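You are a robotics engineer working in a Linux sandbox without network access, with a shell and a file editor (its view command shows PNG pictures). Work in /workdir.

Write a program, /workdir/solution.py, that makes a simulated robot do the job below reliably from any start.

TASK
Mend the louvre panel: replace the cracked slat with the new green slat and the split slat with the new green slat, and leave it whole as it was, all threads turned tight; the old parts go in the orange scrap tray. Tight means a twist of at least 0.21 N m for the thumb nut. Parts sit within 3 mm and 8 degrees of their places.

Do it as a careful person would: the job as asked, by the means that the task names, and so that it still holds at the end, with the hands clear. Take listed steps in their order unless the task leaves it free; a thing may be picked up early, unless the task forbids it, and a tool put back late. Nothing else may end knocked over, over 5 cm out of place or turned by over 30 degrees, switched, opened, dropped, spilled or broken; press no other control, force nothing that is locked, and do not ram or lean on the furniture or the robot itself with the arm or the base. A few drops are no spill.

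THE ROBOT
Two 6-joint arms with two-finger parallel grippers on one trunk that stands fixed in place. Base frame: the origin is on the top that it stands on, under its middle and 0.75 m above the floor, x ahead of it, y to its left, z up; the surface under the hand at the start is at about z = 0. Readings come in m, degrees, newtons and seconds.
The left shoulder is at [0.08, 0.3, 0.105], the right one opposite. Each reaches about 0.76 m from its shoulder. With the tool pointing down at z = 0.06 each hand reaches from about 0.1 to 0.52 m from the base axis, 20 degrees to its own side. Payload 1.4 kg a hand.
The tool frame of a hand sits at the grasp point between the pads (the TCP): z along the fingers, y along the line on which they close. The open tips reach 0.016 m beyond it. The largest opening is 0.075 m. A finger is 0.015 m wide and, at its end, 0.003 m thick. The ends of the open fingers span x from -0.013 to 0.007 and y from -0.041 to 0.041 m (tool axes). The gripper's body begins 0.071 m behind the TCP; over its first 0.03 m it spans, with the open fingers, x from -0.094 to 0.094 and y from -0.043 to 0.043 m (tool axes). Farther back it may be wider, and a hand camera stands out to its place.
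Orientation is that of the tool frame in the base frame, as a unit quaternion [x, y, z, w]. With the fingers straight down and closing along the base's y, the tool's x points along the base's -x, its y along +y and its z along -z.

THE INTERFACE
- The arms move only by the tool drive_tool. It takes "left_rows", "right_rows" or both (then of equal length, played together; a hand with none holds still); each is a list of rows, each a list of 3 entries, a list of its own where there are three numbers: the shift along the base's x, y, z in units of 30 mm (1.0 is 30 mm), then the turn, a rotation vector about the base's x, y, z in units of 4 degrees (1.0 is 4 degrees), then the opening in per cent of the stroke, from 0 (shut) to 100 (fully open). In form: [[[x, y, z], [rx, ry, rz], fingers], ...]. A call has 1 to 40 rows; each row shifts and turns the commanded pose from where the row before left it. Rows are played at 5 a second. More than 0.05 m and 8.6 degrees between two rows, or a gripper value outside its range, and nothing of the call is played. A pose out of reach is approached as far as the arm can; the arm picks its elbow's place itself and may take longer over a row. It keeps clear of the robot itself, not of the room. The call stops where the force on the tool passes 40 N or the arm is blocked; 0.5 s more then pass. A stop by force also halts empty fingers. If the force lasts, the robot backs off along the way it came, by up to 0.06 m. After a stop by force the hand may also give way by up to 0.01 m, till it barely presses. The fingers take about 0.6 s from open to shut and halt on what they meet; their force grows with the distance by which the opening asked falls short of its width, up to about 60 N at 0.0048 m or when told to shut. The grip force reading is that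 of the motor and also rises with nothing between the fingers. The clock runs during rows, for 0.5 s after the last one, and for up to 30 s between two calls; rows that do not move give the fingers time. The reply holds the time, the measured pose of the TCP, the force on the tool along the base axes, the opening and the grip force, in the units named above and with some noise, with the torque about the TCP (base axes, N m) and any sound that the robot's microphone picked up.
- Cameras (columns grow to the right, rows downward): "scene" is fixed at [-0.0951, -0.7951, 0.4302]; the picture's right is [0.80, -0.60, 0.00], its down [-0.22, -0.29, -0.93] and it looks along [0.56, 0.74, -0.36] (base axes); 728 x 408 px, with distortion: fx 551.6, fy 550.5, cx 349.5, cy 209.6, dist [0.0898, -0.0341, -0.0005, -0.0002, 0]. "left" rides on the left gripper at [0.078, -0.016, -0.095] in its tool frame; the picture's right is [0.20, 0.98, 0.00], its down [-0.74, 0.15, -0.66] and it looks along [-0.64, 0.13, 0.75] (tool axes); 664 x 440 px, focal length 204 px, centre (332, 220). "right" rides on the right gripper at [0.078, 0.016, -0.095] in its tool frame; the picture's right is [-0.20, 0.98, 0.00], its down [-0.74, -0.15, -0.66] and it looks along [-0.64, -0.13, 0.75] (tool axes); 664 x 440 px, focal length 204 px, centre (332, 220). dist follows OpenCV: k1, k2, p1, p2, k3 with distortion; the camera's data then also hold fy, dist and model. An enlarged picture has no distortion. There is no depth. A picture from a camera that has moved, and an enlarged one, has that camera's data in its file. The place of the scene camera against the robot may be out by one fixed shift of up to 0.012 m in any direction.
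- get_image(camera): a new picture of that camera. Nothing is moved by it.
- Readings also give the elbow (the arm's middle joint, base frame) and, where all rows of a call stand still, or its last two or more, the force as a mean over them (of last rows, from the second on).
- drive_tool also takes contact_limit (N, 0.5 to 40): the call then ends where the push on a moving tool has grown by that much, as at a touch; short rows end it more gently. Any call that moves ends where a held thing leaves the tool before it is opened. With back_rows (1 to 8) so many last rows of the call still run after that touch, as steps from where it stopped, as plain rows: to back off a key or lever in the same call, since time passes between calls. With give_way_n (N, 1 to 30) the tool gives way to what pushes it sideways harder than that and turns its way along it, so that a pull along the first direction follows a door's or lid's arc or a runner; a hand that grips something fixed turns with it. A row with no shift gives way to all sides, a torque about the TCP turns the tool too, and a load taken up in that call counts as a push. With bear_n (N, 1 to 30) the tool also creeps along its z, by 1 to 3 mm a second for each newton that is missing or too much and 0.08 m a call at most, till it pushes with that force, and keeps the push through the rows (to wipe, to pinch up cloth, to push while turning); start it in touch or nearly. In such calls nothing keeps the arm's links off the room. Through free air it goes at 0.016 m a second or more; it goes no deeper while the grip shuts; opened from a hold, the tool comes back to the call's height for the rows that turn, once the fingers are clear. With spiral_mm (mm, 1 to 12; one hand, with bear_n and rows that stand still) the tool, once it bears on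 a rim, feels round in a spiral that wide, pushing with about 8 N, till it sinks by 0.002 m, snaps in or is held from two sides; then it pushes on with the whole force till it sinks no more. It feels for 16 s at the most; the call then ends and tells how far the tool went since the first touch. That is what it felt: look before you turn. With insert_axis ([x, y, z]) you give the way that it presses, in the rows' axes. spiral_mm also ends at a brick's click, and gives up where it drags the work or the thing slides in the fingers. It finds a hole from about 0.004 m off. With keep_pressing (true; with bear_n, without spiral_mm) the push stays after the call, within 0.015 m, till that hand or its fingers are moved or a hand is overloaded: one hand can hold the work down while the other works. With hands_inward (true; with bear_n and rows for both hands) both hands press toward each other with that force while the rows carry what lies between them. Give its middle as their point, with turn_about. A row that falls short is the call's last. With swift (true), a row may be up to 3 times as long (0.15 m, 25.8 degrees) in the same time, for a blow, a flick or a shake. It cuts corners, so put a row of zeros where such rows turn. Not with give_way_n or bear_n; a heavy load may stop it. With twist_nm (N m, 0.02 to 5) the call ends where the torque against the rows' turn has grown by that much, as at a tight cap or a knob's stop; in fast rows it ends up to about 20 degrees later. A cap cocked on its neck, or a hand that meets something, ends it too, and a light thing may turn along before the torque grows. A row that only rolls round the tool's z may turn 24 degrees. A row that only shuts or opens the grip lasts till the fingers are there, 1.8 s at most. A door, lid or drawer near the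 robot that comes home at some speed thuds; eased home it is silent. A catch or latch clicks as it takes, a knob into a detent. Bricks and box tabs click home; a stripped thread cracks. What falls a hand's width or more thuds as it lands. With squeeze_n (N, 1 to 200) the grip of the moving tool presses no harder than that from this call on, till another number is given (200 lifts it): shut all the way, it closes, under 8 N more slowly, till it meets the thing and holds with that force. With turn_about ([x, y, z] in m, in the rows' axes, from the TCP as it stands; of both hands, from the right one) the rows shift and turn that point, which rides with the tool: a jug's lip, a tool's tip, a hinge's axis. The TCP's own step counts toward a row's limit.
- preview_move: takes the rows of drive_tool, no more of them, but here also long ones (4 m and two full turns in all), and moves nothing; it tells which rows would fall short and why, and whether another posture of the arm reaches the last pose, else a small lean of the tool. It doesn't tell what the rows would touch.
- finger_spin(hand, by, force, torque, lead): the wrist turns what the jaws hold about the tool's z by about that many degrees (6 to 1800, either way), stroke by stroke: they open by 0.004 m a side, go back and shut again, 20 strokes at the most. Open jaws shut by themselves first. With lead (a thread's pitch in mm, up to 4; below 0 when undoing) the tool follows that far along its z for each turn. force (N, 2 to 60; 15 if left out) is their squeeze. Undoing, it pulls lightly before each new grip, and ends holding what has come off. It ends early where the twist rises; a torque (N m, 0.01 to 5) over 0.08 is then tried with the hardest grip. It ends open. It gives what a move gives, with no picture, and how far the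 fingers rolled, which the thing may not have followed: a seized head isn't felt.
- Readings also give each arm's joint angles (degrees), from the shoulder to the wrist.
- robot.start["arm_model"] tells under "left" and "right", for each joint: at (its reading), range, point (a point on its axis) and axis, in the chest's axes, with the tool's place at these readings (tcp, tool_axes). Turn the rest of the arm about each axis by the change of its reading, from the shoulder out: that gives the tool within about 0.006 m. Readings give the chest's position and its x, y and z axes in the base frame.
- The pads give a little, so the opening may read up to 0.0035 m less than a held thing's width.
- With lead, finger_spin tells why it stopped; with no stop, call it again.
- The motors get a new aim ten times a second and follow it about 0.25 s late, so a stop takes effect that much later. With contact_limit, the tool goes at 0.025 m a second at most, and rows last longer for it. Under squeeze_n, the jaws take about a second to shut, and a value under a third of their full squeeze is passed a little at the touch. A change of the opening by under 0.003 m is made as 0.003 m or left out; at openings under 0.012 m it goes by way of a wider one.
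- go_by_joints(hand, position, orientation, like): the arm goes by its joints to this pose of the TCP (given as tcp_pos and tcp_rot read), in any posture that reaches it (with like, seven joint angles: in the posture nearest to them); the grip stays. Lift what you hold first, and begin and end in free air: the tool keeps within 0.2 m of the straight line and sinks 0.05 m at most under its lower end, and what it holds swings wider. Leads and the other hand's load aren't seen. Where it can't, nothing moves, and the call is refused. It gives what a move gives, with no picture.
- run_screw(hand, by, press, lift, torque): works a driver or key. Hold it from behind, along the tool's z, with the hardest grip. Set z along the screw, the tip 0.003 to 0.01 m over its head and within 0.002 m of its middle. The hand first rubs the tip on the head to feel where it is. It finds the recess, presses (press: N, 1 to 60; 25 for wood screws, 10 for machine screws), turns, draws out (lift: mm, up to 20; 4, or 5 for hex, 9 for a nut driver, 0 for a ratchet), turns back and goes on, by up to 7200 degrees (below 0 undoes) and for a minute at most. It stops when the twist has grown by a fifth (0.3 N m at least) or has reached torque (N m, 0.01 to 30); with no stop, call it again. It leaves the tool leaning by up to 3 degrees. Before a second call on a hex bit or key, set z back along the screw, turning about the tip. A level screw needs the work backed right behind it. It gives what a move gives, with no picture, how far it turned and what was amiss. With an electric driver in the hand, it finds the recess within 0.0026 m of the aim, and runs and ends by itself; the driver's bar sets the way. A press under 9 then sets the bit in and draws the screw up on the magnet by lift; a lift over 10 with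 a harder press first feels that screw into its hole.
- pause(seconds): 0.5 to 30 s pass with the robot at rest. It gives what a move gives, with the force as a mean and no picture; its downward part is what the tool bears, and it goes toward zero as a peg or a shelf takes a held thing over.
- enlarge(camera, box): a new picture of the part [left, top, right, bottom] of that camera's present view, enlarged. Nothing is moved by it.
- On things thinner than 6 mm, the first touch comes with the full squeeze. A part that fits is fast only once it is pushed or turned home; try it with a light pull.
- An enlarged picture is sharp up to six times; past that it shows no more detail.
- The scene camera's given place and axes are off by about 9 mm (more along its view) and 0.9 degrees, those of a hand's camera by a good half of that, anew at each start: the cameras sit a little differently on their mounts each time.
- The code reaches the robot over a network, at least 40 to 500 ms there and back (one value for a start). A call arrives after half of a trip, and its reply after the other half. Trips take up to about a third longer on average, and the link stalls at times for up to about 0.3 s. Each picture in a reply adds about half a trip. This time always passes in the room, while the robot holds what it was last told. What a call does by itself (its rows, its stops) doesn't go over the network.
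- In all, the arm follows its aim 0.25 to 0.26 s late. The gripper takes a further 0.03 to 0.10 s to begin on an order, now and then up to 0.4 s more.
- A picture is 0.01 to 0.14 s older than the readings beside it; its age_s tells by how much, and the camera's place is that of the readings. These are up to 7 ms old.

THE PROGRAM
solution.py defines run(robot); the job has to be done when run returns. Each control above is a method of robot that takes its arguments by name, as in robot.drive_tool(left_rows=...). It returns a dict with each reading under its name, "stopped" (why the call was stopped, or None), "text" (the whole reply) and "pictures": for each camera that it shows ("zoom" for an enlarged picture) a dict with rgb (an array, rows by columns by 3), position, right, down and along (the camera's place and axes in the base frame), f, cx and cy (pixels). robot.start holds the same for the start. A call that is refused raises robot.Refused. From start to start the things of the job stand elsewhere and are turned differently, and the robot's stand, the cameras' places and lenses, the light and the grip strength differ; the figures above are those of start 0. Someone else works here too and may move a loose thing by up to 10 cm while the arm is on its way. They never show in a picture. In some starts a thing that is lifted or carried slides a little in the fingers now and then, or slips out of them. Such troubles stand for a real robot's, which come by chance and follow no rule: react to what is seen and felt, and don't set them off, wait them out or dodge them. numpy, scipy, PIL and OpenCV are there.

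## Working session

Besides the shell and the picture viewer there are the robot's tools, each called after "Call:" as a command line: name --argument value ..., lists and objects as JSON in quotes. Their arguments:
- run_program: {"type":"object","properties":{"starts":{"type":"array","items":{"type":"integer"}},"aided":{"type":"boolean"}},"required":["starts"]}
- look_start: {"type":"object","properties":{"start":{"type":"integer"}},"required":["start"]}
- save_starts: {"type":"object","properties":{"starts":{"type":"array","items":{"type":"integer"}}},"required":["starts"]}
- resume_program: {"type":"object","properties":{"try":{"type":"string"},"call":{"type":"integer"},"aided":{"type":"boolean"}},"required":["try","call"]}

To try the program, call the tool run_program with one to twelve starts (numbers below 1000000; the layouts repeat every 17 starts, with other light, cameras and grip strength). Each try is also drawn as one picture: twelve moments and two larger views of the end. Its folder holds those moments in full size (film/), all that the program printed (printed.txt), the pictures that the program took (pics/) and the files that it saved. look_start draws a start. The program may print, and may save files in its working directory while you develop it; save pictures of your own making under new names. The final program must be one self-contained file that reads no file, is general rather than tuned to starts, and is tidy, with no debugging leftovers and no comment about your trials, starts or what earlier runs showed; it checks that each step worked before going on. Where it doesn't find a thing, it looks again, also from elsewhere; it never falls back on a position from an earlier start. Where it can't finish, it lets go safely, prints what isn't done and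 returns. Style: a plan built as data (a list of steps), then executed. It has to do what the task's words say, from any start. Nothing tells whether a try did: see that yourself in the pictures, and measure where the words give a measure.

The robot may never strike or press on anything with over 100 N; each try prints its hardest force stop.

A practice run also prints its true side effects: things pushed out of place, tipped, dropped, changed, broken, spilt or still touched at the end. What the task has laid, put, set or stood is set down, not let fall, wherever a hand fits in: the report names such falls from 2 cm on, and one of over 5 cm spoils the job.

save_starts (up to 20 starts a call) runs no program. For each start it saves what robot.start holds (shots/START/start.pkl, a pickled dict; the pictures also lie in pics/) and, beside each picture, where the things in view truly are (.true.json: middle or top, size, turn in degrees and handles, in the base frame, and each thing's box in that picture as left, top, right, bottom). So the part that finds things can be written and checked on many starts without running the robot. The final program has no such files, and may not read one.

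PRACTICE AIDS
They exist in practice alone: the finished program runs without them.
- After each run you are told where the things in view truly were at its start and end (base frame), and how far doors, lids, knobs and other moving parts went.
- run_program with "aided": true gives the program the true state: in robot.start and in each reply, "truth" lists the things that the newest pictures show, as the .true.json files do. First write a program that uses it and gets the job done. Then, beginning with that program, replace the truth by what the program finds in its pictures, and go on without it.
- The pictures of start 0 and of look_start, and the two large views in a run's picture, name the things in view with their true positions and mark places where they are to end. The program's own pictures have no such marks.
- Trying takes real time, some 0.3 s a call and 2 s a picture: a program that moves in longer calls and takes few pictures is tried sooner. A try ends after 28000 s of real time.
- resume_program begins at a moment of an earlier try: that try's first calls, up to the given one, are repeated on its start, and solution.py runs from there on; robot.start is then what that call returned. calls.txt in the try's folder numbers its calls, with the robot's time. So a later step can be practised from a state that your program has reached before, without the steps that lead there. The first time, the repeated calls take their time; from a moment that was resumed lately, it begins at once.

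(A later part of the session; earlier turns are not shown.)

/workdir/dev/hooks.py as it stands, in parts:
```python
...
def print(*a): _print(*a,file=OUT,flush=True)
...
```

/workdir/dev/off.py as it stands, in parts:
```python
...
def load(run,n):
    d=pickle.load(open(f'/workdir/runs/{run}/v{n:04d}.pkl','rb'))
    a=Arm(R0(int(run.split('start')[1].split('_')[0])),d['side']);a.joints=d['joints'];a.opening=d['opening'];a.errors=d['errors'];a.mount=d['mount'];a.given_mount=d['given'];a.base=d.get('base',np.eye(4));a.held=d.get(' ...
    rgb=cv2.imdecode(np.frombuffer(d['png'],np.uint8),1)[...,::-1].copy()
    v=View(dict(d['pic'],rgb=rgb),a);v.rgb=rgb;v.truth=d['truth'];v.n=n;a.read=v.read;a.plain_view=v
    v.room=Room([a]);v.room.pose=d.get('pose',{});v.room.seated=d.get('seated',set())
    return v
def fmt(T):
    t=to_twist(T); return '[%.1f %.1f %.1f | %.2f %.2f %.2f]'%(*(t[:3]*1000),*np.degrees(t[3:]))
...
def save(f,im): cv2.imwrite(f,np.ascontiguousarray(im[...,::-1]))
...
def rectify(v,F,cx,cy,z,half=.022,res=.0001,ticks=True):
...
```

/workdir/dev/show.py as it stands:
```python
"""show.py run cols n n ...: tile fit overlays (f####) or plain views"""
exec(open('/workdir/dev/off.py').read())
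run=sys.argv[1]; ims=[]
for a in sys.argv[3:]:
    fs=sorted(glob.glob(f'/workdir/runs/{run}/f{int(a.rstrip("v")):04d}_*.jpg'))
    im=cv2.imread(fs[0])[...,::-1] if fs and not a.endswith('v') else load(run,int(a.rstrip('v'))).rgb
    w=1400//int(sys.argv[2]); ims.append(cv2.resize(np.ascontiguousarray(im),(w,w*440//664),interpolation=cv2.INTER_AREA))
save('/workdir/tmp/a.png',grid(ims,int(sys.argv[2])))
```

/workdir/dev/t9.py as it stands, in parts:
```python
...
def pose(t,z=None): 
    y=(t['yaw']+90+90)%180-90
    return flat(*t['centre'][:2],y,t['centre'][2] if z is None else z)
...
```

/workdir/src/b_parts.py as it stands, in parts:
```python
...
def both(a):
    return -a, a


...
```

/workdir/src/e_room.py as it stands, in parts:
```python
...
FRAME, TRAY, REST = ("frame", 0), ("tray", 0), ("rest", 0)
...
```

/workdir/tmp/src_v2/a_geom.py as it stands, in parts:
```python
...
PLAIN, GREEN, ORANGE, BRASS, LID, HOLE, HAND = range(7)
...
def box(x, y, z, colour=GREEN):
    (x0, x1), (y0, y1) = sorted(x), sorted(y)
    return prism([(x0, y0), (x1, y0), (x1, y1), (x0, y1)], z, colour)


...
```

```bash
cd /workdir && python3 dev/show.py 016_start29 3 383 388 391 394 407 412 434 456 480; grep -E "^#(92[89]|93[0-6]|97[89]|98[0-7]) " runs/016_start20/log.txt | cut -c1-170; grep -h "DEV in hand" runs/016*/out.txt | awk '{print}' | python3 -c "
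import sys,re
for l in sys.stdin:
    a,b=re.findall(r'\[(.*?)\]',l); a=[float(x) for x in a.replace('|','').split()]; b=[float(x) for x in b.replace('|','').split()]
    sh=float(l.split()[-1])
    if max(abs(a[i]-b[i]) for i in range(3))>1.8 or abs(a[4]-b[4])>1 or sh<0.35: print(l.strip()[12:])
" | head -60
```

```text
#928 t=1469.0 right n=2 {} pos [ 198.3 -104.4   54.3] F [-2.6, 1.6, 15.0] T [-0.04, -0.23, -0.02] open 38.3 grip 0 
#929 t=1470.1 right n=2 {} pos [ 198.1 -104.6   53.7] F [-3.5, 1.0, 21.5] T [-0.13, -0.37, -0.02] open 38.1 grip 0 
#930 t=1471.3 right n=2 {} pos [ 198.2 -104.8   53.5] F [-4.8, 1.5, 25.4] T [-0.15, -0.41, -0.01] open 38.1 grip 0 
#931 t=1472.6 right n=3 {} pos [ 198.  -105.4   51.2] F [-6.6, 1.8, 28.7] T [-0.15, -0.46, -0.01] open 38.1 grip 0 
#932 t=1473.5 right n=1 {} pos [ 198.9 -105.2   53.9] F [-4.8, 1.4, 19.3] T [-0.11, -0.36, -0.04] open 38.1 grip 0 
#933 t=1474.9 right n=2 {} pos [ 215.6 -104.2   53.7] F [0.0, 0.5, 17.2] T [-0.14, 0.01, 0.01] open 0.0 grip 44 
#934 t=1476.5 right n=2 {} pos [ 201.7 -104.5   53.5] F [-3.8, 1.7, 21.7] T [-0.13, -0.35, 0.01] open 37.6 grip 0 
#935 t=1479.6 right n=12 {'contact_limit': 9.0} pos [ 203.9 -107.7   65.1] F [-0.1, -0.1, -0.9] T [-0.02, -0.04, -0.04] open 38.1 grip 0 
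#936 t=1480.8 right n=2 {} pos [ 203.9 -107.7   65.1] F [-0.8, 0.9, -0.5] T [-0.01, -0.03, -0.01] open 38.1 grip 0 
#978 t=1525.4 right n=2 {} pos [ 199.2 -104.3   45.9] F [-0.4, 0.6, 0.5] T [-0.04, 0.01, 0.03] open 38.1 grip 0 
#979 t=1526.8 right n=3 {} pos [ 199.2 -105.3   39.5] F [-1.5, 0.0, -0.3] T [0.0, -0.02, 0.0] open 38.1 grip 0 
#980 t=1528.1 right n=3 {} pos [ 199.7 -102.9   35.6] F [1.6, 0.2, 0.1] T [0.01, -0.02, 0.02] open 38.1 grip 0 
#981 t=1529.5 right n=3 {} pos [ 199.4 -104.    31.4] F [0.0, -1.1, 0.3] T [0.0, 0.0, 0.0] open 38.1 grip 0 
#982 t=1530.8 right n=3 {} pos [ 199.  -104.    26.3] F [-0.8, 0.3, 1.4] T [-0.05, -0.01, 0.03] open 38.1 grip 0 
#983 t=1532.2 right n=3 {} pos [ 198.4 -102.6   21.8] F [-1.3, 0.3, 2.1] T [-0.02, -0.03, 0.0] open 37.8 grip 0 
#984 t=1533.3 right n=2 {} pos [ 198.7 -102.9   21.6] F [-1.4, 0.6, 1.1] T [0.01, -0.09, 0.01] open 37.8 grip 0 
#985 t=1534.5 right n=2 {} pos [ 198.2 -103.6   19.3] F [-1.5, 0.1, 0.5] T [-0.02, -0.07, 0.04] open 37.8 grip 0 
#986 t=1535.8 right n=2 {} pos [ 199.  -104.1   18.9] F [-0.5, 0.1, 0.7] T [0.02, 0.07, -0.01] open 26.6 grip 60 
#987 t=1538.0 right n=7 {'contact_limit': 9.0} pos [ 198.2 -106.2   36. ] F [-2.0, -1.2, -0.2] T [0.01, 0.05, -0.03] open 26.6 grip 60 
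[-1.0 0.0 -0.3 | 0.00 -0.04 0.00] -> [-0.0 -0.2 -2.6 | 0.07 -0.09 -0.01] 1.00
[-0.0 -0.2 -2.6 | 0.07 -0.09 -0.01] -> [0.3 -0.1 -4.8 | -0.01 -0.26 0.08] 1.00
[0.2 0.0 -0.6 | 0.00 -0.10 -0.00] -> [-0.7 -0.1 1.3 | 0.06 0.55 0.05] 1.00
[-0.7 -0.0 0.1 | 0.00 -0.06 -0.00] -> [1.7 -0.1 -5.4 | 0.07 0.75 -0.06] 1.00
[-0.3 0.0 -1.2 | -0.00 0.01 0.00] -> [-2.5 -0.1 -0.2 | 0.01 0.46 0.02] 0.89
[0.3 0.0 -0.7 | 0.00 -0.29 -0.00] -> [1.1 -0.1 -3.7 | 0.04 0.29 -0.10] 1.00
[0.8 -0.1 -1.3 | 0.00 0.32 -0.23] -> [1.5 0.1 -1.5 | -0.00 -1.65 0.03] 1.00
[-0.3 0.0 0.4 | 0.00 0.05 -0.00] -> [1.1 -0.2 -3.4 | 0.04 0.04 0.01] 1.00
[1.6 0.0 0.3 | -0.00 0.15 -0.00] -> [2.2 -0.1 -4.4 | 0.07 -0.25 0.01] 1.00
[1.5 -0.2 -0.9 | 0.00 0.02 -0.26] -> [2.4 0.1 -1.6 | -0.00 -1.10 0.07] 1.00
[0.6 -0.0 -1.0 | -0.00 0.14 -0.00] -> [0.2 -0.0 1.2 | -0.00 1.11 0.02] 1.00
[1.1 -0.0 -1.3 | -0.00 0.05 -0.00] -> [3.0 -0.3 -5.4 | 0.19 -0.53 0.41] 1.00
[-0.3 -0.1 0.9 | 0.00 -0.09 -0.18] -> [-0.3 -0.1 3.3 | -0.00 -0.05 -0.11] 1.00
[-0.3 -0.1 3.3 | -0.00 -0.05 -0.11] -> [0.3 0.1 2.8 | -0.00 -2.04 0.40] 1.00
[1.1 -0.1 0.9 | 0.00 -1.14 -0.14] -> [1.5 -0.1 1.1 | 0.00 -3.46 0.14] 1.00
[0.4 -0.0 -0.5 | -0.00 -0.03 -0.00] -> [1.2 -0.3 -3.6 | -0.02 0.67 -0.19] 1.00
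[-0.4 -0.1 -1.1 | 0.00 0.32 -0.29] -> [-0.3 -0.0 -1.6 | 0.00 1.42 -0.25] 1.00
[-0.3 -0.0 -1.6 | 0.00 1.42 -0.25] -> [-0.3 -0.1 -1.1 | 0.00 -0.42 -0.22] 1.00
[0.1 0.0 0.2 | -0.00 -0.32 0.00] -> [-2.6 -0.2 0.2 | 0.00 0.14 -0.00] 0.94
[-0.2 -0.0 0.4 | -0.00 0.06 0.00] -> [0.2 -0.1 -2.6 | 0.04 -0.00 0.01] 1.00
[-0.5 0.0 0.4 | -0.00 -0.17 -0.00] -> [-0.1 -0.1 -7.8 | 0.05 0.55 -0.01] 1.00
[0.6 0.0 -0.3 | 0.00 -0.40 -0.00] -> [-2.2 -0.1 0.2 | 0.01 0.09 0.03] 0.35
[-0.7 0.0 -0.2 | 0.00 -0.01 -0.00] -> [-1.4 -0.3 1.9 | 0.17 0.92 0.26] 1.00
[-0.1 0.0 0.4 | 0.00 -0.35 -0.00] -> [-1.2 -0.2 2.8 | 0.15 0.39 0.23] 1.00
[-0.3 0.0 0.0 | -0.00 0.13 -0.00] -> [1.4 -0.3 -3.6 | 0.16 -0.25 0.23] 1.00
[-0.5 0.0 -1.3 | -0.00 -0.11 0.00] -> [-1.1 0.0 -1.2 | 0.06 -0.06 0.01] 0.25
[-0.0 0.0 0.3 | -0.00 0.07 -0.00] -> [1.1 -0.2 -2.2 | 0.03 -0.35 -0.09] 1.00
[1.1 -0.2 -2.2 | 0.03 -0.35 -0.09] -> [1.4 -0.1 -4.4 | -0.03 -0.56 -0.03] 1.00
[-0.5 -0.0 0.1 | -0.00 -0.22 0.00] -> [1.4 -0.2 -3.1 | 0.02 0.05 -0.11] 1.00
[0.7 0.0 -2.0 | 0.00 -0.10 0.00] -> [-1.5 -0.1 -1.6 | 0.04 0.34 0.03] 0.66
[0.0 -0.0 -0.0 | -0.00 0.07 -0.00] -> [0.1 -0.1 -8.8 | -0.05 0.26 -0.21] 0.09
[0.0 -0.0 -0.0 | -0.00 0.07 -0.00] -> [5.2 -0.1 -8.9 | -0.02 0.55 -0.16] 0.54
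[0.4 -0.0 -0.8 | 0.00 0.06 0.00] -> [0.6 -0.2 -8.7 | -0.05 -0.05 -0.36] 1.00
[0.2 0.0 -0.3 | 0.00 -0.08 0.00] -> [1.0 -0.2 -7.4 | -0.05 -0.31 -0.34] 1.00
[0.3 0.0 0.3 | 0.00 0.36 0.00] -> [-2.3 -0.3 0.9 | -0.01 1.12 0.02] 0.72
[-0.6 -0.0 -0.6 | -0.00 0.23 -0.00] -> [0.1 -0.3 -5.1 | -0.08 0.15 -0.14] 1.00
[0.0 -0.0 -0.0 | -0.00 -0.04 -0.00] -> [1.4 -0.2 -4.6 | -0.10 -0.21 -0.14] 1.00
[0.4 0.0 0.1 | -0.00 -0.14 -0.00] -> [-1.6 -0.3 0.8 | -0.06 0.17 0.04] 0.91
[0.3 0.0 0.2 | -0.00 0.09 -0.00] -> [0.1 -0.1 3.1 | 0.03 1.60 -0.12] 1.00
[0.3 -0.2 0.4 | 0.00 0.05 0.14] -> [0.6 0.0 2.2 | -0.00 1.21 -0.04] 0.88
[-0.1 -0.1 0.2 | 0.00 0.11 0.20] -> [0.4 -0.0 -0.1 | -0.00 -1.37 0.07] 1.00
[0.4 -0.0 -0.1 | -0.00 -1.37 0.07] -> [0.1 0.0 -0.6 | -0.00 1.01 -0.08] 0.80
```

View /workdir/tmp/a.png

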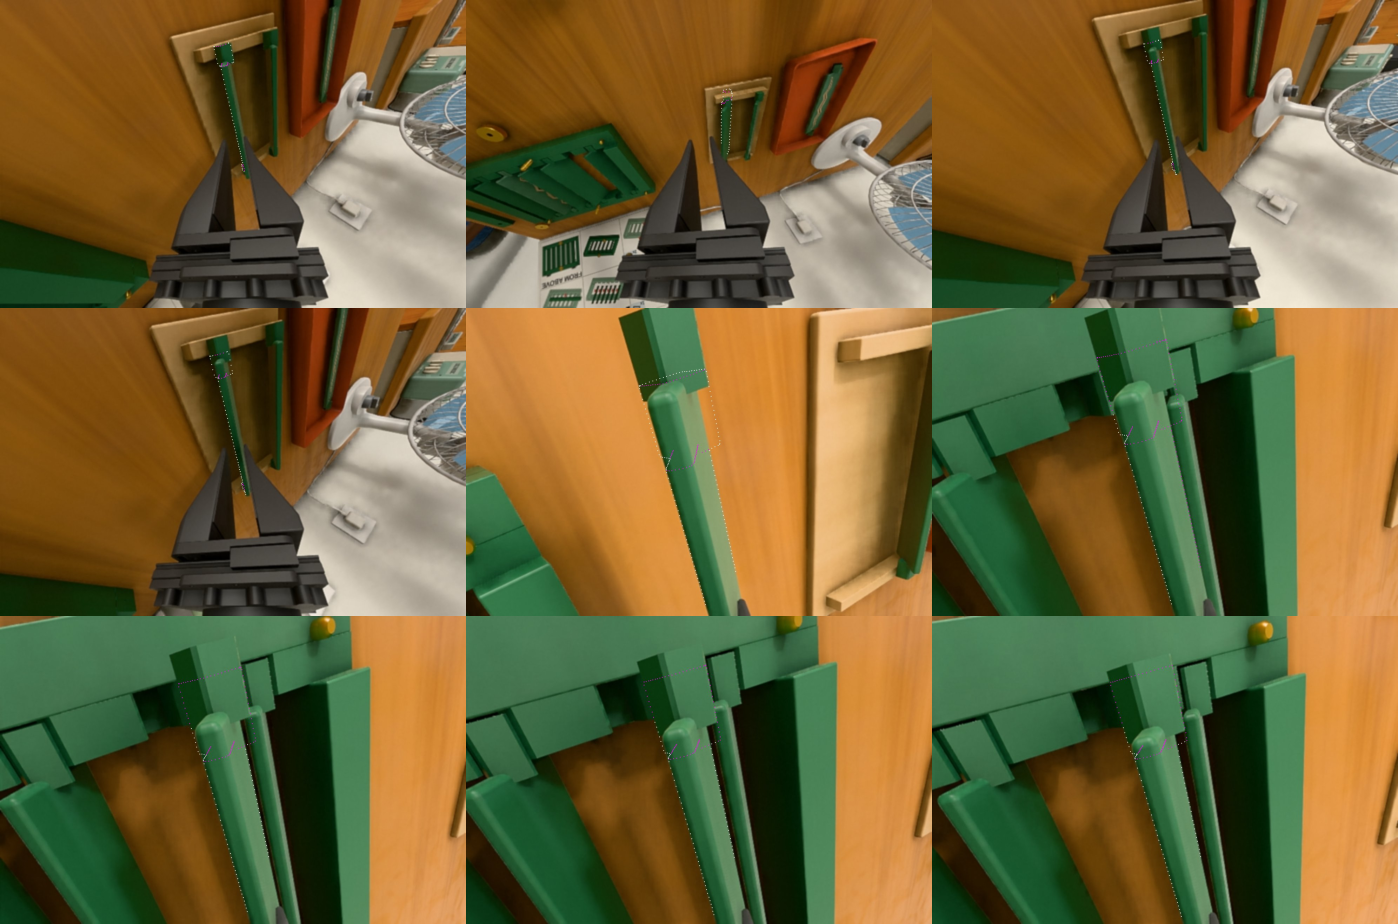

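```bash
cd /workdir && cat > tmp/r2.py <<'E'
exec(open('/workdir/dev/off.py').read())
import os
run='016_start22'
ns=sorted(int(os.path.basename(f)[1:5]) for f in glob.glob(f'runs/{run}/v*.pkl'))
for n in ns:
    v=load(run,n)
    if v.arm.side=='left' and ('rest',0) in v.room.pose and not v.arm.held and n>300:
        print(n,fmt(v.tool),[t for t in v.truth if 'rest' in t['name'] or 'tray' in t['name']] if n>480 else '')
v=load(run,53); R=load(run,60).room.pose[REST]
S=[box(both(0.1),both(0.06),(0,0.006),PLAIN)]+[box((s*0.075,s*0.087),both(0.05),(0.006,0.024),PLAIN) for s in both(1)]
ims=[rectify(v,R,0,0,z,half=.115,res=.00034,ticks=False) for z in (0.006,0.024)]
for im in ims:
    for m in range(-110,111,10):
        c=int(round((0.115-m/1000)/.00034)); cv2.line(im,(c,0),(c,700),(255,255,255),1) if m%50==0 else cv2.line(im,(c,0),(c,15),(255,255,255),1); cv2.line(im,(0,c),(700,c),(255,255,255),1) if m%50==0 else cv2.line(im,(0,c),(15,c),(255,255,255),1)
save('tmp/a.png',np.hstack(ims))
E
python3 tmp/r2.py
```

```text
325 [334.5 47.6 65.3 | -15.46 -178.74 -0.54] 
328 [333.8 52.3 44.6 | -17.72 -178.87 -0.17] 
373 [241.3 419.4 162.7 | -0.38 179.57 0.42] 
463 [341.7 39.3 68.2 | -15.98 -179.19 0.30] 
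466 [260.7 38.8 188.4 | -0.62 173.48 -10.31] 
469 [343.2 51.0 65.8 | 22.95 178.13 -0.25] 
472 [339.6 53.2 45.5 | 23.10 178.48 0.06] 
521 [240.6 420.3 160.9 | 0.43 -179.85 -0.04] [{'name': 'orange scrap tray', 'top': [0.333, 0.361, 0.004], 'size': [0.14, 0.22], 'yaw': -88.0}, {'name': 'orange scrap tray', 'centre': [0.333, 0.361, 0.015], 'size': [0.15, 0.23, 0.03], 'yaw': -88.0, 'tilt': 0, 'foot_top_z': [0.0, 0.03]}, {'name': 'slat rest', 'centre': [0.33, 0.194, 0.012], 'size': [0.13, 0.2, 0.024], 'yaw': -91.0, 'tilt': 0, 'foot_top_z': [0.0, 0.024]}]
```

View /workdir/tmp/a.png

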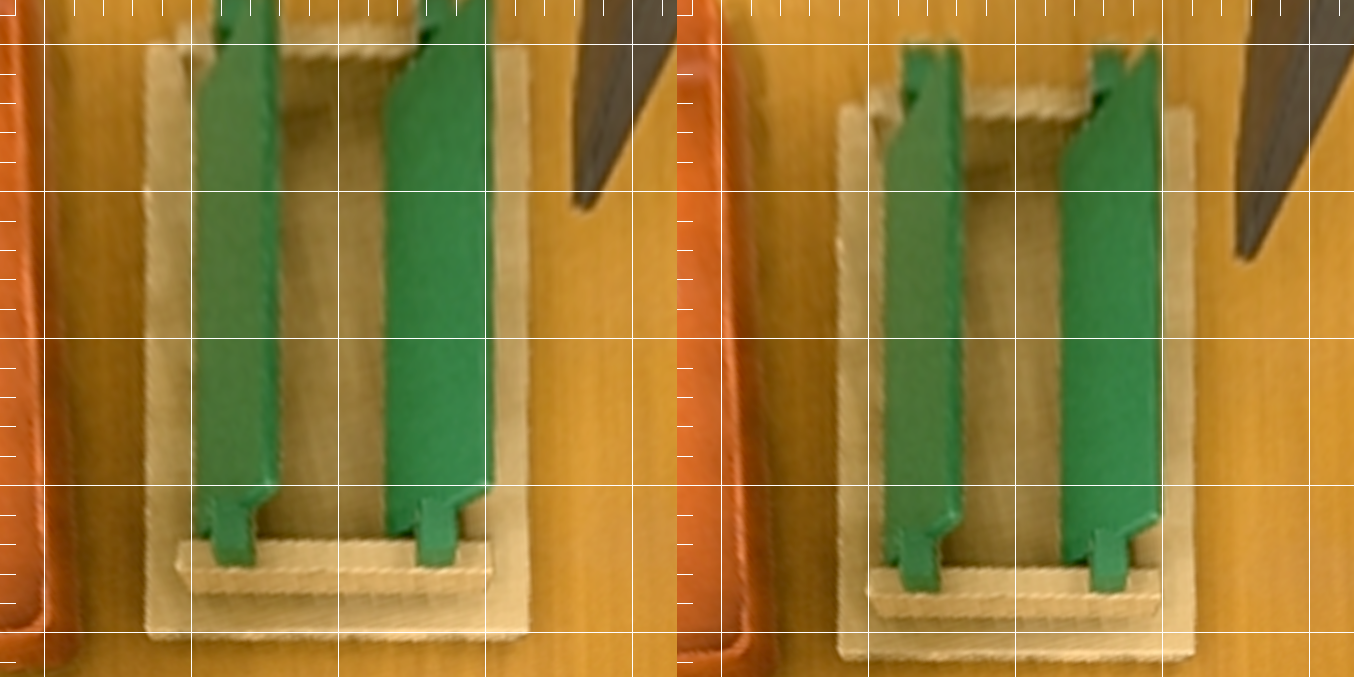

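```bash
cd /workdir; ls; wc -l src/*.py dev/*.py mk.py; cat mk.py; cat src/a_geom.py src/b_parts.py
```

```text
dev
kin.py
mk.py
pics
runs
shots
solution.py
src
start0
tile.py
tmp
topview.py
   161 src/a_geom.py
    65 src/b_parts.py
   227 src/c_vision.py
   259 src/d_arm.py
   137 src/e_room.py
   462 src/f_job.py
    24 src/g_plan.py
    44 dev/base.py
    56 dev/dry.py
    15 dev/e1.py
    54 dev/e2.py
    41 dev/e3.py
    40 dev/e4.py
   114 dev/fit.py
    67 dev/hooks.py
    52 dev/off.py
    26 dev/run.py
     8 dev/show.py
    17 dev/t1.py
    14 dev/t10.py
    10 dev/t11.py
    18 dev/t12.py
    19 dev/t13.py
    34 dev/t14.py
    49 dev/t2.py
    34 dev/t3.py
    23 dev/t4.py
     6 dev/t5.py
    54 dev/t6.py
    15 dev/t7.py
     3 dev/t8.py
    25 dev/t9.py
    12 dev/tight.py
    78 dev/vis.py
     7 mk.py
  2270 total
"""mk.py [run call] [last=N] [extra.py]: build a development solution.py"""
import sys,glob,base64,ast
a=sys.argv[1:]; last=[x for x in a if x.startswith('last=')]; extra=[x for x in a if x.endswith('.py')]; a=[x for x in a if x not in last+extra]
res=None
if a: res=(int(a[1]),base64.b64encode(open(f'runs/{a[0]}/state_{int(a[1]):04d}.pkl','rb').read()).decode())
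s=''.join(open(f).read() for f in sorted(glob.glob('src/*.py')))+'\n'+open('dev/hooks.py').read()+''.join(open(f).read() for f in extra)+f'RESUME={res!r}\nLAST={last[0][5:] if last else None}\n'+open('dev/run.py').read()
ast.parse(s); open('solution.py','w').write(s)
import copy
from collections import namedtuple

import cv2
import numpy as np
from scipy.optimize import least_squares
from scipy.spatial import ConvexHull
from scipy.spatial.transform import Rotation

MM = 0.001


class Failed(Exception):
    """A step could not be done."""


class Slipped(Failed):
    """A part is not in the fingers, or not as it should be."""


# ---------------------------------------------------------------- rigid motions (4 x 4 matrices)

def from_twist(v):
    T = np.eye(4)
    T[:3, :3] = Rotation.from_rotvec(np.array(v[3:], float)).as_matrix()
    T[:3, 3] = v[:3]
    return T


def to_twist(T):
    return np.r_[T[:3, 3], Rotation.from_matrix(T[:3, :3]).as_rotvec()]


def shift(x=0.0, y=0.0, z=0.0):
    return from_twist([x, y, z, 0, 0, 0])


def turn(x=0.0, y=0.0, z=0.0):
    """Rotation by a rotation vector in degrees."""
    return from_twist(np.r_[0, 0, 0, np.radians([x, y, z])])


def inv(T):
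    out = np.eye(4)
    out[:3, :3] = T[:3, :3].T
    out[:3, 3] = -T[:3, :3].T @ T[:3, 3]
    return out


def apply(T, points):
    return np.asarray(points, float) @ T[:3, :3].T + T[:3, 3]


def gap(A, B):
    """Shift and rotation vector, along the base axes, that lead from pose A to pose B."""
    return np.r_[B[:3, 3] - A[:3, 3], Rotation.from_matrix(B[:3, :3] @ A[:3, :3].T).as_rotvec()]


def distance(A, B, lever=0.12):
    """The larger of the shift between two poses and what their turn does at the end of a lever."""
    step = gap(A, B)
    return max(np.linalg.norm(step[:3]), lever * np.linalg.norm(step[3:]))


def heading(T):
    return np.degrees(np.arctan2(T[1, 0], T[0, 0]))


def tilt(T):
    return np.degrees(np.arccos(np.clip(T[2, 2], -1, 1)))


def flat(x, y, yaw=0.0, z=0.0):
    return shift(x, y, z) @ turn(z=yaw)


def level(T, z=0.0):
    return flat(T[0, 3], T[1, 3], heading(T), z)


def at_height(T, z):
    return shift(z=z - T[2, 3]) @ T


DOWN = turn(y=180)


# ---------------------------------------------------------------- convex solids

PLAIN, GREEN, ORANGE, BRASS, LID, HOLE, HAND = range(7)
GREENNESS = np.array([-0.25, 0.45, -0.45, -0.25, -0.12, np.nan, np.nan])


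class Solid:
    """A convex solid: corners, face planes, and edges as (corner, corner, face, face, smooth)."""

    def __init__(self, corners, normals, offsets, edges, colour):
        self.corners, self.normals, self.offsets = corners, normals, offsets
        self.edges, self.colour = edges, colour

    def moved(self, T):
        out = copy.copy(self)
        out.corners = apply(T, self.corners)
        out.normals = self.normals @ T[:3, :3].T
        out.offsets = self.offsets + out.normals @ T[:3, 3]
        return out


def moved(solids, T):
    return [s.moved(T) for s in solids]


def prism(outline, z, colour, smooth=False):
    """An anticlockwise outline drawn out between the heights z."""
    outline = np.array(outline, float)
    n = len(outline)
    corners = np.vstack([np.c_[outline, np.full(n, h)] for h in sorted(z)])
    along = np.roll(outline, -1, 0) - outline
    sides = np.c_[along[:, 1], -along[:, 0], np.zeros(n)] / np.linalg.norm(along, axis=1)[:, None]
    normals = np.vstack([sides, [0, 0, -1], [0, 0, 1]])
    offsets = (normals * corners[[*range(n), 0, n]]).sum(1)
    edges = []
    for i in range(n):
        j = (i + 1) % n
        edges += [(i, j, i, n, False), (n + i, n + j, i, n + 1, False), (j, n + j, i, j, smooth)]
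    return Solid(corners, normals, offsets, edges, colour)


def box(x, y, z, colour=GREEN):
    (x0, x1), (y0, y1) = sorted(x), sorted(y)
    return prism([(x0, y0), (x1, y0), (x1, y1), (x0, y1)], z, colour)


def cylinder(x, y, radius, z, colour=BRASS, sides=12):
    a = np.arange(sides) * 2 * np.pi / sides
    radius = radius * 2 / (1 + np.cos(np.pi / sides))
    return prism(np.c_[x + radius * np.cos(a), y + radius * np.sin(a)], z, colour, smooth=True)


def hull(points, colour=HAND):
    points = np.array(points, float)
    planes = np.unique(ConvexHull(points).equations.round(9), axis=0)
    return Solid(points, planes[:, :3], -planes[:, 3], [], colour)


def cast(solids, eye, rays):
    """For each ray: the depth of the first solid it meets, its index (or -1) and the normal there."""
    depth = np.full(len(rays), 9.0)
    index = np.full(len(rays), -1)
    normal = np.zeros((len(rays), 3))
    for k, solid in enumerate(solids):
        slope = rays @ solid.normals.T
        slope[np.abs(slope) < 1e-12] = 1e-12
        t = (solid.offsets - solid.normals @ eye) / slope
        entries = np.where(slope < 0, t, -1)
        enter, leave = entries.max(1), np.where(slope > 0, t, 9).min(1)
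        hit = (0 < enter) & (enter < leave) & (enter < depth)
        depth[hit], index[hit], normal[hit] = enter[hit], k, solid.normals[entries[hit].argmax(1)]
    return depth, index, normal


# ---------------------------------------------------------------- the parts
# Frame axes: x along the slats, y along the strips, z up from the table, origin between the studs.

STUD_X, STUD_TOP = 0.090, 0.049
RAIL_TOP, STRIP_TOP = 0.027, 0.037
DOWEL_Y = 0.130
SLAT_Y = [0.04 * (i - 2.5) for i in range(6)]
SLAT_Z, SLAT_LEAN = 0.021, 40.0
TRAY_FLOOR, REST_Z = 0.004, 0.030
FINGER_END = 0.016


def both(a):
    return -a, a


def frame_solids():
    notches = [-0.15] + [y + side for y in SLAT_Y for side in both(0.0078)] + [0.15]
    solids = []
    for s in both(1):
        solids += [box((s * 0.0872, s * 0.105), both(0.15), (0, RAIL_TOP)),
                   box((s * 0.075, s * 0.0873), both(0.15), (0, 0.015)),
                   box(both(0.0748), (s * 0.124, s * 0.15), (0, 0.0366)),
                   cylinder(s * STUD_X, 0, 0.003, (RAIL_TOP, STUD_TOP - MM))]
        solids += [box((s * 0.075, s * 0.0873), tooth, (0.014, RAIL_TOP)) for tooth in zip(notches[::2], notches[1::2])]
        solids += [cylinder(s * STUD_X, y, 0.0028, (RAIL_TOP, 0.0342)) for y in both(DOWEL_Y)]
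    return solids


def bar(half_x, half_y, corner, z):
    """A green bar along z with its long edges taken off by the steps in corner."""
    half = [(half_x - dx, half_y - dy) for dx, dy in corner]
    half += [(-x, y) for x, y in half[::-1]]
    return prism(np.r_[half, np.negative(half)], z, GREEN, smooth=True)


def slat_solids():
    plate = bar(0.022, 0.003, [(0, 0.0018), (0.0005, 0.0005), (0.0018, 0)], both(0.073))
    tenons = [bar(0.006, 0.006, [(0, 0.0011), (0.0011, 0)], (s * 0.071, s * 0.0861)) for s in both(1)]
    return moved([plate], turn(x=SLAT_LEAN) @ turn(y=90)) + moved(tenons, turn(y=90))


def strip_solids():
    holes = [cylinder(0, y, 0.0037, (0.009, 0.01001), HOLE) for y in (-DOWEL_Y, 0, DOWEL_Y)]
    return [box(both(0.0145), both(0.148), (0, 0.01))] + holes


def nut_solids():
    return [cylinder(0, 0, 0.014, (0.0056, 0.0134), sides=24), cylinder(0, 0, 0.0133, (0.013, 0.014), LID, sides=24),
            cylinder(0, 0, 0.0034, (0.013, 0.01401), HOLE)]


def tray_solids():
    walls = [box((s * 0.112, s * 0.115), both(0.075), (0, 0.03), ORANGE) for s in both(1)]
    walls += [box(both(0.115), (s * 0.072, s * 0.075), (0, 0.03), ORANGE) for s in both(1)]
    return walls + [box(both(0.114), both(0.074), (0, TRAY_FLOOR), ORANGE)]


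def hand_solids(opening):
    """Slightly oversized fingers and palm in the tool frame."""
    sections = [((-0.011, 0.0085), 0.0035, 0.0168), ((-0.085, 0.010), 0.0235, -0.060), ((-0.085, 0.010), 0.0235, -0.08)]
    fingers = [hull([(x, s * (opening / 2 + y), z) for xs, thick, z in sections for x in xs for y in (-0.0008, thick)])
               for s in both(1)]
    return fingers + [hull([(x, y, z) for x in (-0.094, 0.011) for y in both(0.045) for z in (-0.065, -0.2)])]
```

```bash
cd /workdir; cat src/c_vision.py
```

```text
# ---------------------------------------------------------------- pictures

class View:
    """A picture of a hand camera, with the readings of its arm."""

    def __init__(self, picture, arm):
        self.arm = arm
        self.image = cv2.GaussianBlur(np.asarray(picture["rgb"], np.float32), (0, 0), 0.7)
        self.size = np.array(self.image.shape[1::-1])
        self.f, self.centre = picture["f"], np.array([picture["cx"], picture["cy"]])
        self.read = camera_pose(picture) @ inv(arm.given_mount)
        self.joints, self.opening = arm.joints, arm.opening

    @property
    def tool(self):
        return self.arm.true_pose(self.read, self.joints)

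    @property
    def camera(self):
        return self.tool @ self.arm.mount

    def pixels(self, local):
        """Pixels of points that are given in the camera's frame."""
        return local[..., :2] / np.maximum(local[..., 2:], 1e-4) * self.f + self.centre

    def rays(self, pixels):
        return np.c_[(pixels - self.centre) / self.f, np.ones(len(pixels))]

    def inside(self, local, margin=4):
        pixels = self.pixels(local)
        return (local[:, 2] > 0.02) & (pixels > margin).all(1) & (pixels < self.size - margin).all(1)

    def sample(self, pixels):
        grid = np.float32(pixels - 0.5)
        return cv2.remap(self.image, grid, None, cv2.INTER_LINEAR, borderMode=cv2.BORDER_REPLICATE)

    def hand(self):
        return moved(hand_solids(self.opening), self.tool)

    def colours(self, points, screens=()):
        """The colours at a grid of points in the room, and which of them are in sight."""
        camera = self.camera
        local = apply(inv(camera), points)
        seen = self.inside(local.reshape(-1, 3))
        rays = points.reshape(-1, 3)[seen] - camera[:3, 3]
        seen[seen] = cast(self.hand() + list(screens), camera[:3, 3], rays)[0] > 0.995
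        return self.sample(self.pixels(local)), seen.reshape(points.shape[:-1])


def camera_pose(picture):
    T = shift(*picture["position"])
    T[:3, :3] = Rotation.from_matrix(np.c_[picture["right"], picture["down"], picture["along"]]).as_matrix()
    return T


def greenness(rgb):
    return (rgb[..., 1] - rgb[..., 0]) / (rgb[..., 1] + rgb[..., 0] + 20)


def hue(rgb):
    red, green, blue = np.moveaxis(rgb, -1, 0)
    return np.degrees(np.arctan2(np.sqrt(3) * (green - blue), 2 * red - green - blue))


def table_like(rgb):
    """How far the hue lies from that of the table (degrees), and whether the colour is as full as the table's."""
    fullness = (rgb[..., 0] - rgb[..., 2]) / (rgb[..., 0] + 10)
    wood = (fullness > 0.35) & (np.abs(hue(rgb) - 35) < 12)
    if not wood.any():
        return hue(rgb), wood
    return hue(rgb) - np.median(hue(rgb)[wood]), fullness > 0.5 * np.median(fullness[wood])


def is_bare(rgb):
    off, full = table_like(rgb)
    return full & (np.abs(off) < 10)


def is_green(rgb):
    return np.clip(greenness(rgb) / 0.1, -1, 1)


def is_orange(rgb):
    off, full = table_like(rgb)
    return np.where(full & (off < -10) & (rgb[..., 0] > 90), 1.0, -1.0)


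def is_brass(rgb):
    off, full = table_like(rgb)
    return np.where(full & (off < 30), np.clip(off / 5 - 1, -1, 1), -1.0)


# ---------------------------------------------------------------- coarse search in a view from above

def search(view, look, around, reach, screens, count, cell=0.003):
    """The best places [(score, pose)] of a flat pattern at a height.

    tell(colours) is +1 on the thing's colour and -1 elsewhere. The pattern is a list of
    (half length in x, half length in y, expected value), each painted over the one before.
    """
    tell, patches, height, yaws = look[:4]
    radius = int(np.hypot(*patches[0][:2]) / cell) + 1
    steps = np.arange(-int(reach / cell) - radius, int(reach / cell) + radius + 1) * cell
    x, y = np.meshgrid(around[0] + steps, around[1] + steps, indexing="ij")
    colours, seen = view.colours(np.dstack([x, y, np.full_like(x, height)]), screens)
    plan = np.float32(tell(colours) * seen)
    u, v = np.mgrid[-radius:radius + 1, -radius:radius + 1] * cell
    scores = []
    for yaw in np.radians(yaws):
        a, b = u * np.cos(yaw) + v * np.sin(yaw), v * np.cos(yaw) - u * np.sin(yaw)
        pattern = np.zeros(u.shape, np.float32)
        for half_x, half_y, value in patches:
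            pattern[(np.abs(a) <= half_x) & (np.abs(b) <= half_y)] = value
        for side in (pattern > 0, pattern < 0):
            pattern[side] /= 2 * side.sum()
        scores.append(cv2.matchTemplate(plan, pattern, cv2.TM_CCORR))
    best, best_yaw = np.max(scores, 0), np.argmax(scores, 0)
    x, y = x[radius:-radius, radius:-radius], y[radius:-radius, radius:-radius]
    found = []
    for _ in range(count):
        k = np.unravel_index(best.argmax(), best.shape)
        found.append((float(best[k]), flat(x[k], y[k], yaws[best_yaw[k]])))
        best[np.hypot(x - x[k], y - y[k]) < 0.03] = -1
    return found


# ---------------------------------------------------------------- fitting a model to the edges in pictures

def model_edges(view, solids, others, pose):
    """Points on the visible edges of a model, their pixels and normals, and the step in greenness across them."""
    to_camera = inv(view.camera) @ pose
    eye = inv(to_camera)[:3, 3]
    points, tangents, owners = [], [], []
    for k, solid in enumerate(solids):
        faces_eye = solid.normals @ eye > solid.offsets
        for a, b, f, g, smooth in solid.edges:
            if faces_eye[f] != faces_eye[g] or (faces_eye[f] and not smooth):
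                start, along = solid.corners[a], solid.corners[b] - solid.corners[a]
                length = np.linalg.norm(along) / np.linalg.norm(start + along / 2 - eye) * view.f
                n = int(np.clip(round(length / 5), 1, 150))
                points.append(start + (np.arange(n)[:, None] + 0.5) / n * along)
                tangents += [along] * n
                owners += [k] * n
    points, tangents, owners = np.vstack(points), np.array(tangents), np.array(owners)
    keep = view.inside(apply(to_camera, points))
    points, tangents, owners = points[keep], tangents[keep] @ to_camera[:3, :3].T, owners[keep]
    local = apply(to_camera, points)
    pixels = view.pixels(local)
    along = tangents[:, :2] * local[:, 2:] - local[:, :2] * tangents[:, 2:]
    normals = along[:, ::-1] * [1, -1] / (np.linalg.norm(along, axis=1)[:, None] + 1e-12)

    scene = solids + moved(view.hand() + list(others), inv(pose))
    colours = np.array([s.colour for s in scene] + [PLAIN])
    (depth_a, hit_a, face_a), (depth_b, hit_b, face_b) = [
        cast(scene, eye, view.rays(pixels + 0.8 * s * normals) @ to_camera[:3, :3]) for s in both(1)]
    slack = 1.5 * MM + 4 * local[:, 2] / view.f
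    keep = ((hit_a == owners) | (hit_b == owners)) & (np.minimum(depth_a, depth_b) > local[:, 2] - slack)
    keep &= (colours[hit_a] != HAND) & (colours[hit_b] != HAND)
    keep &= (np.abs(depth_a - depth_b) > slack) | ((face_a * face_b).sum(1) < 0.85) | (colours[hit_a] != colours[hit_b])
    green_step = np.nan_to_num(GREENNESS[colours[hit_b]] - GREENNESS[colours[hit_a]])
    return points[keep], pixels[keep], normals[keep], green_step[keep]


def picture_edges(view, pixels, normals, green_step, reach):
    """Offsets and strengths of the three clearest edges across each model edge point."""
    steps = np.arange(-reach - 1.5, reach + 1.51, 0.5)
    across = pixels[:, None] + steps[None, :, None] * normals[:, None]
    along = (normals[:, ::-1] * [-1, 1])[:, None]
    profile = np.mean([view.sample(across + a * along) for a in (-1.5, 0, 1.5)], 0)
    slope = np.linalg.norm(profile[:, 2:] - profile[:, :-2], axis=2)
    before, here, after = slope[:, :-2], slope[:, 1:-1], slope[:, 2:]
    peak = (here > before) & (here >= after)
    offsets = steps[2:-2] + peak * 0.25 * (after - before) / (np.abs(2 * here - before - after) + 1e-6)
    contrast = here / np.sqrt(profile[:, 2:-2].mean(2) + 10)
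    green = np.pad(greenness(profile), ((0, 0), (2, 2)), mode="edge")
    agrees = np.clip((green[:, 8:] - green[:, :-8]) / (0.3 * green_step[:, None] + 1e-9), 0, 1)
    strength = peak * np.clip((contrast - 0.2) / 0.8, 0, 1) * np.where(green_step[:, None] != 0, agrees, 0.6)
    order = np.argsort(-strength - 1e-4 * here * peak, axis=1)[:, :3]
    return np.take_along_axis(offsets, order, 1), np.take_along_axis(strength, order, 1)


def fit(views, solids, guess, spread, others=(), reaches=(6, 3, 1.5)):
    """The pose of a model that fits the views, and the share of its edges that is found there.

    The share is that of the worst supported direction of motion, so it is low for a half match.
    spread: how far the pose may lie from the guess, along and about its own axes (mm, degrees).
    reaches: how far edges are looked for in each round (mm).
    """
    prior = np.diag(np.r_[np.array(spread[:3]) * MM, np.radians(spread[3:])] ** -2.0)
    pose, share = guess, 0.0
    for reach_mm in reaches:
        measured = []
        for view in views:
            points, pixels, normals, green_step = model_edges(view, solids, others, pose)
            keep = (green_step != 0) | (reach_mm < 5) | (np.count_nonzero(green_step) < 30)
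            if keep.sum() >= 8:
                points, pixels, normals, green_step = points[keep], pixels[keep], normals[keep], green_step[keep]
                to_camera = inv(view.camera)
                reach = max(2.5, round(reach_mm * MM * view.f / np.median(apply(to_camera @ pose, points)[:, 2])))
                telling = (green_step != 0) | (np.count_nonzero(green_step) < 30)
                measured.append((view, to_camera, reach, points, pixels, normals, telling,
                                 *picture_edges(view, pixels, normals, green_step, reach)))
        if sum(len(entry[3]) for entry in measured) < 20:
            return pose, 0.0
        for narrowing in np.geomspace(0.7, 0.15, 6):
            H, b = prior.copy(), -prior @ to_twist(inv(guess) @ pose)
            expected, found = prior.copy(), prior.copy()
            for view, to_camera, reach, points, pixels, normals, telling, offsets, strengths in measured:
                sigma = max(reach * narrowing, 0.6)
                local = apply(to_camera @ pose, points)
                misses = offsets - ((view.pixels(local) - pixels) * normals).sum(1)[:, None]
                weights = strengths / (1 + (misses / sigma) ** 2) ** 2
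                pick = np.arange(len(points)), weights.argmax(1)
                pull = np.c_[normals, -(normals * local[:, :2]).sum(1) / local[:, 2]] * view.f / local[:, 2:]
                pull = pull @ (to_camera @ pose)[:3, :3]
                J = np.c_[pull, np.cross(points, pull)]
                weight = weights[pick] / max(sigma, 1.5) ** 2
                H += J.T @ (J * weight[:, None])
                b += J.T @ (weight * misses[pick])
                near = np.abs(misses[pick]) < np.maximum(1.5, MM * view.f / local[:, 2])
                near &= telling & (strengths[pick] > 0.1)
                expected += J[telling].T @ J[telling]
                found += J[near].T @ J[near]
            pose = pose @ from_twist(np.linalg.solve(H, b))
        share = float(np.linalg.eigvals(np.linalg.solve(expected, found)).real.min())
    return pose, share
```

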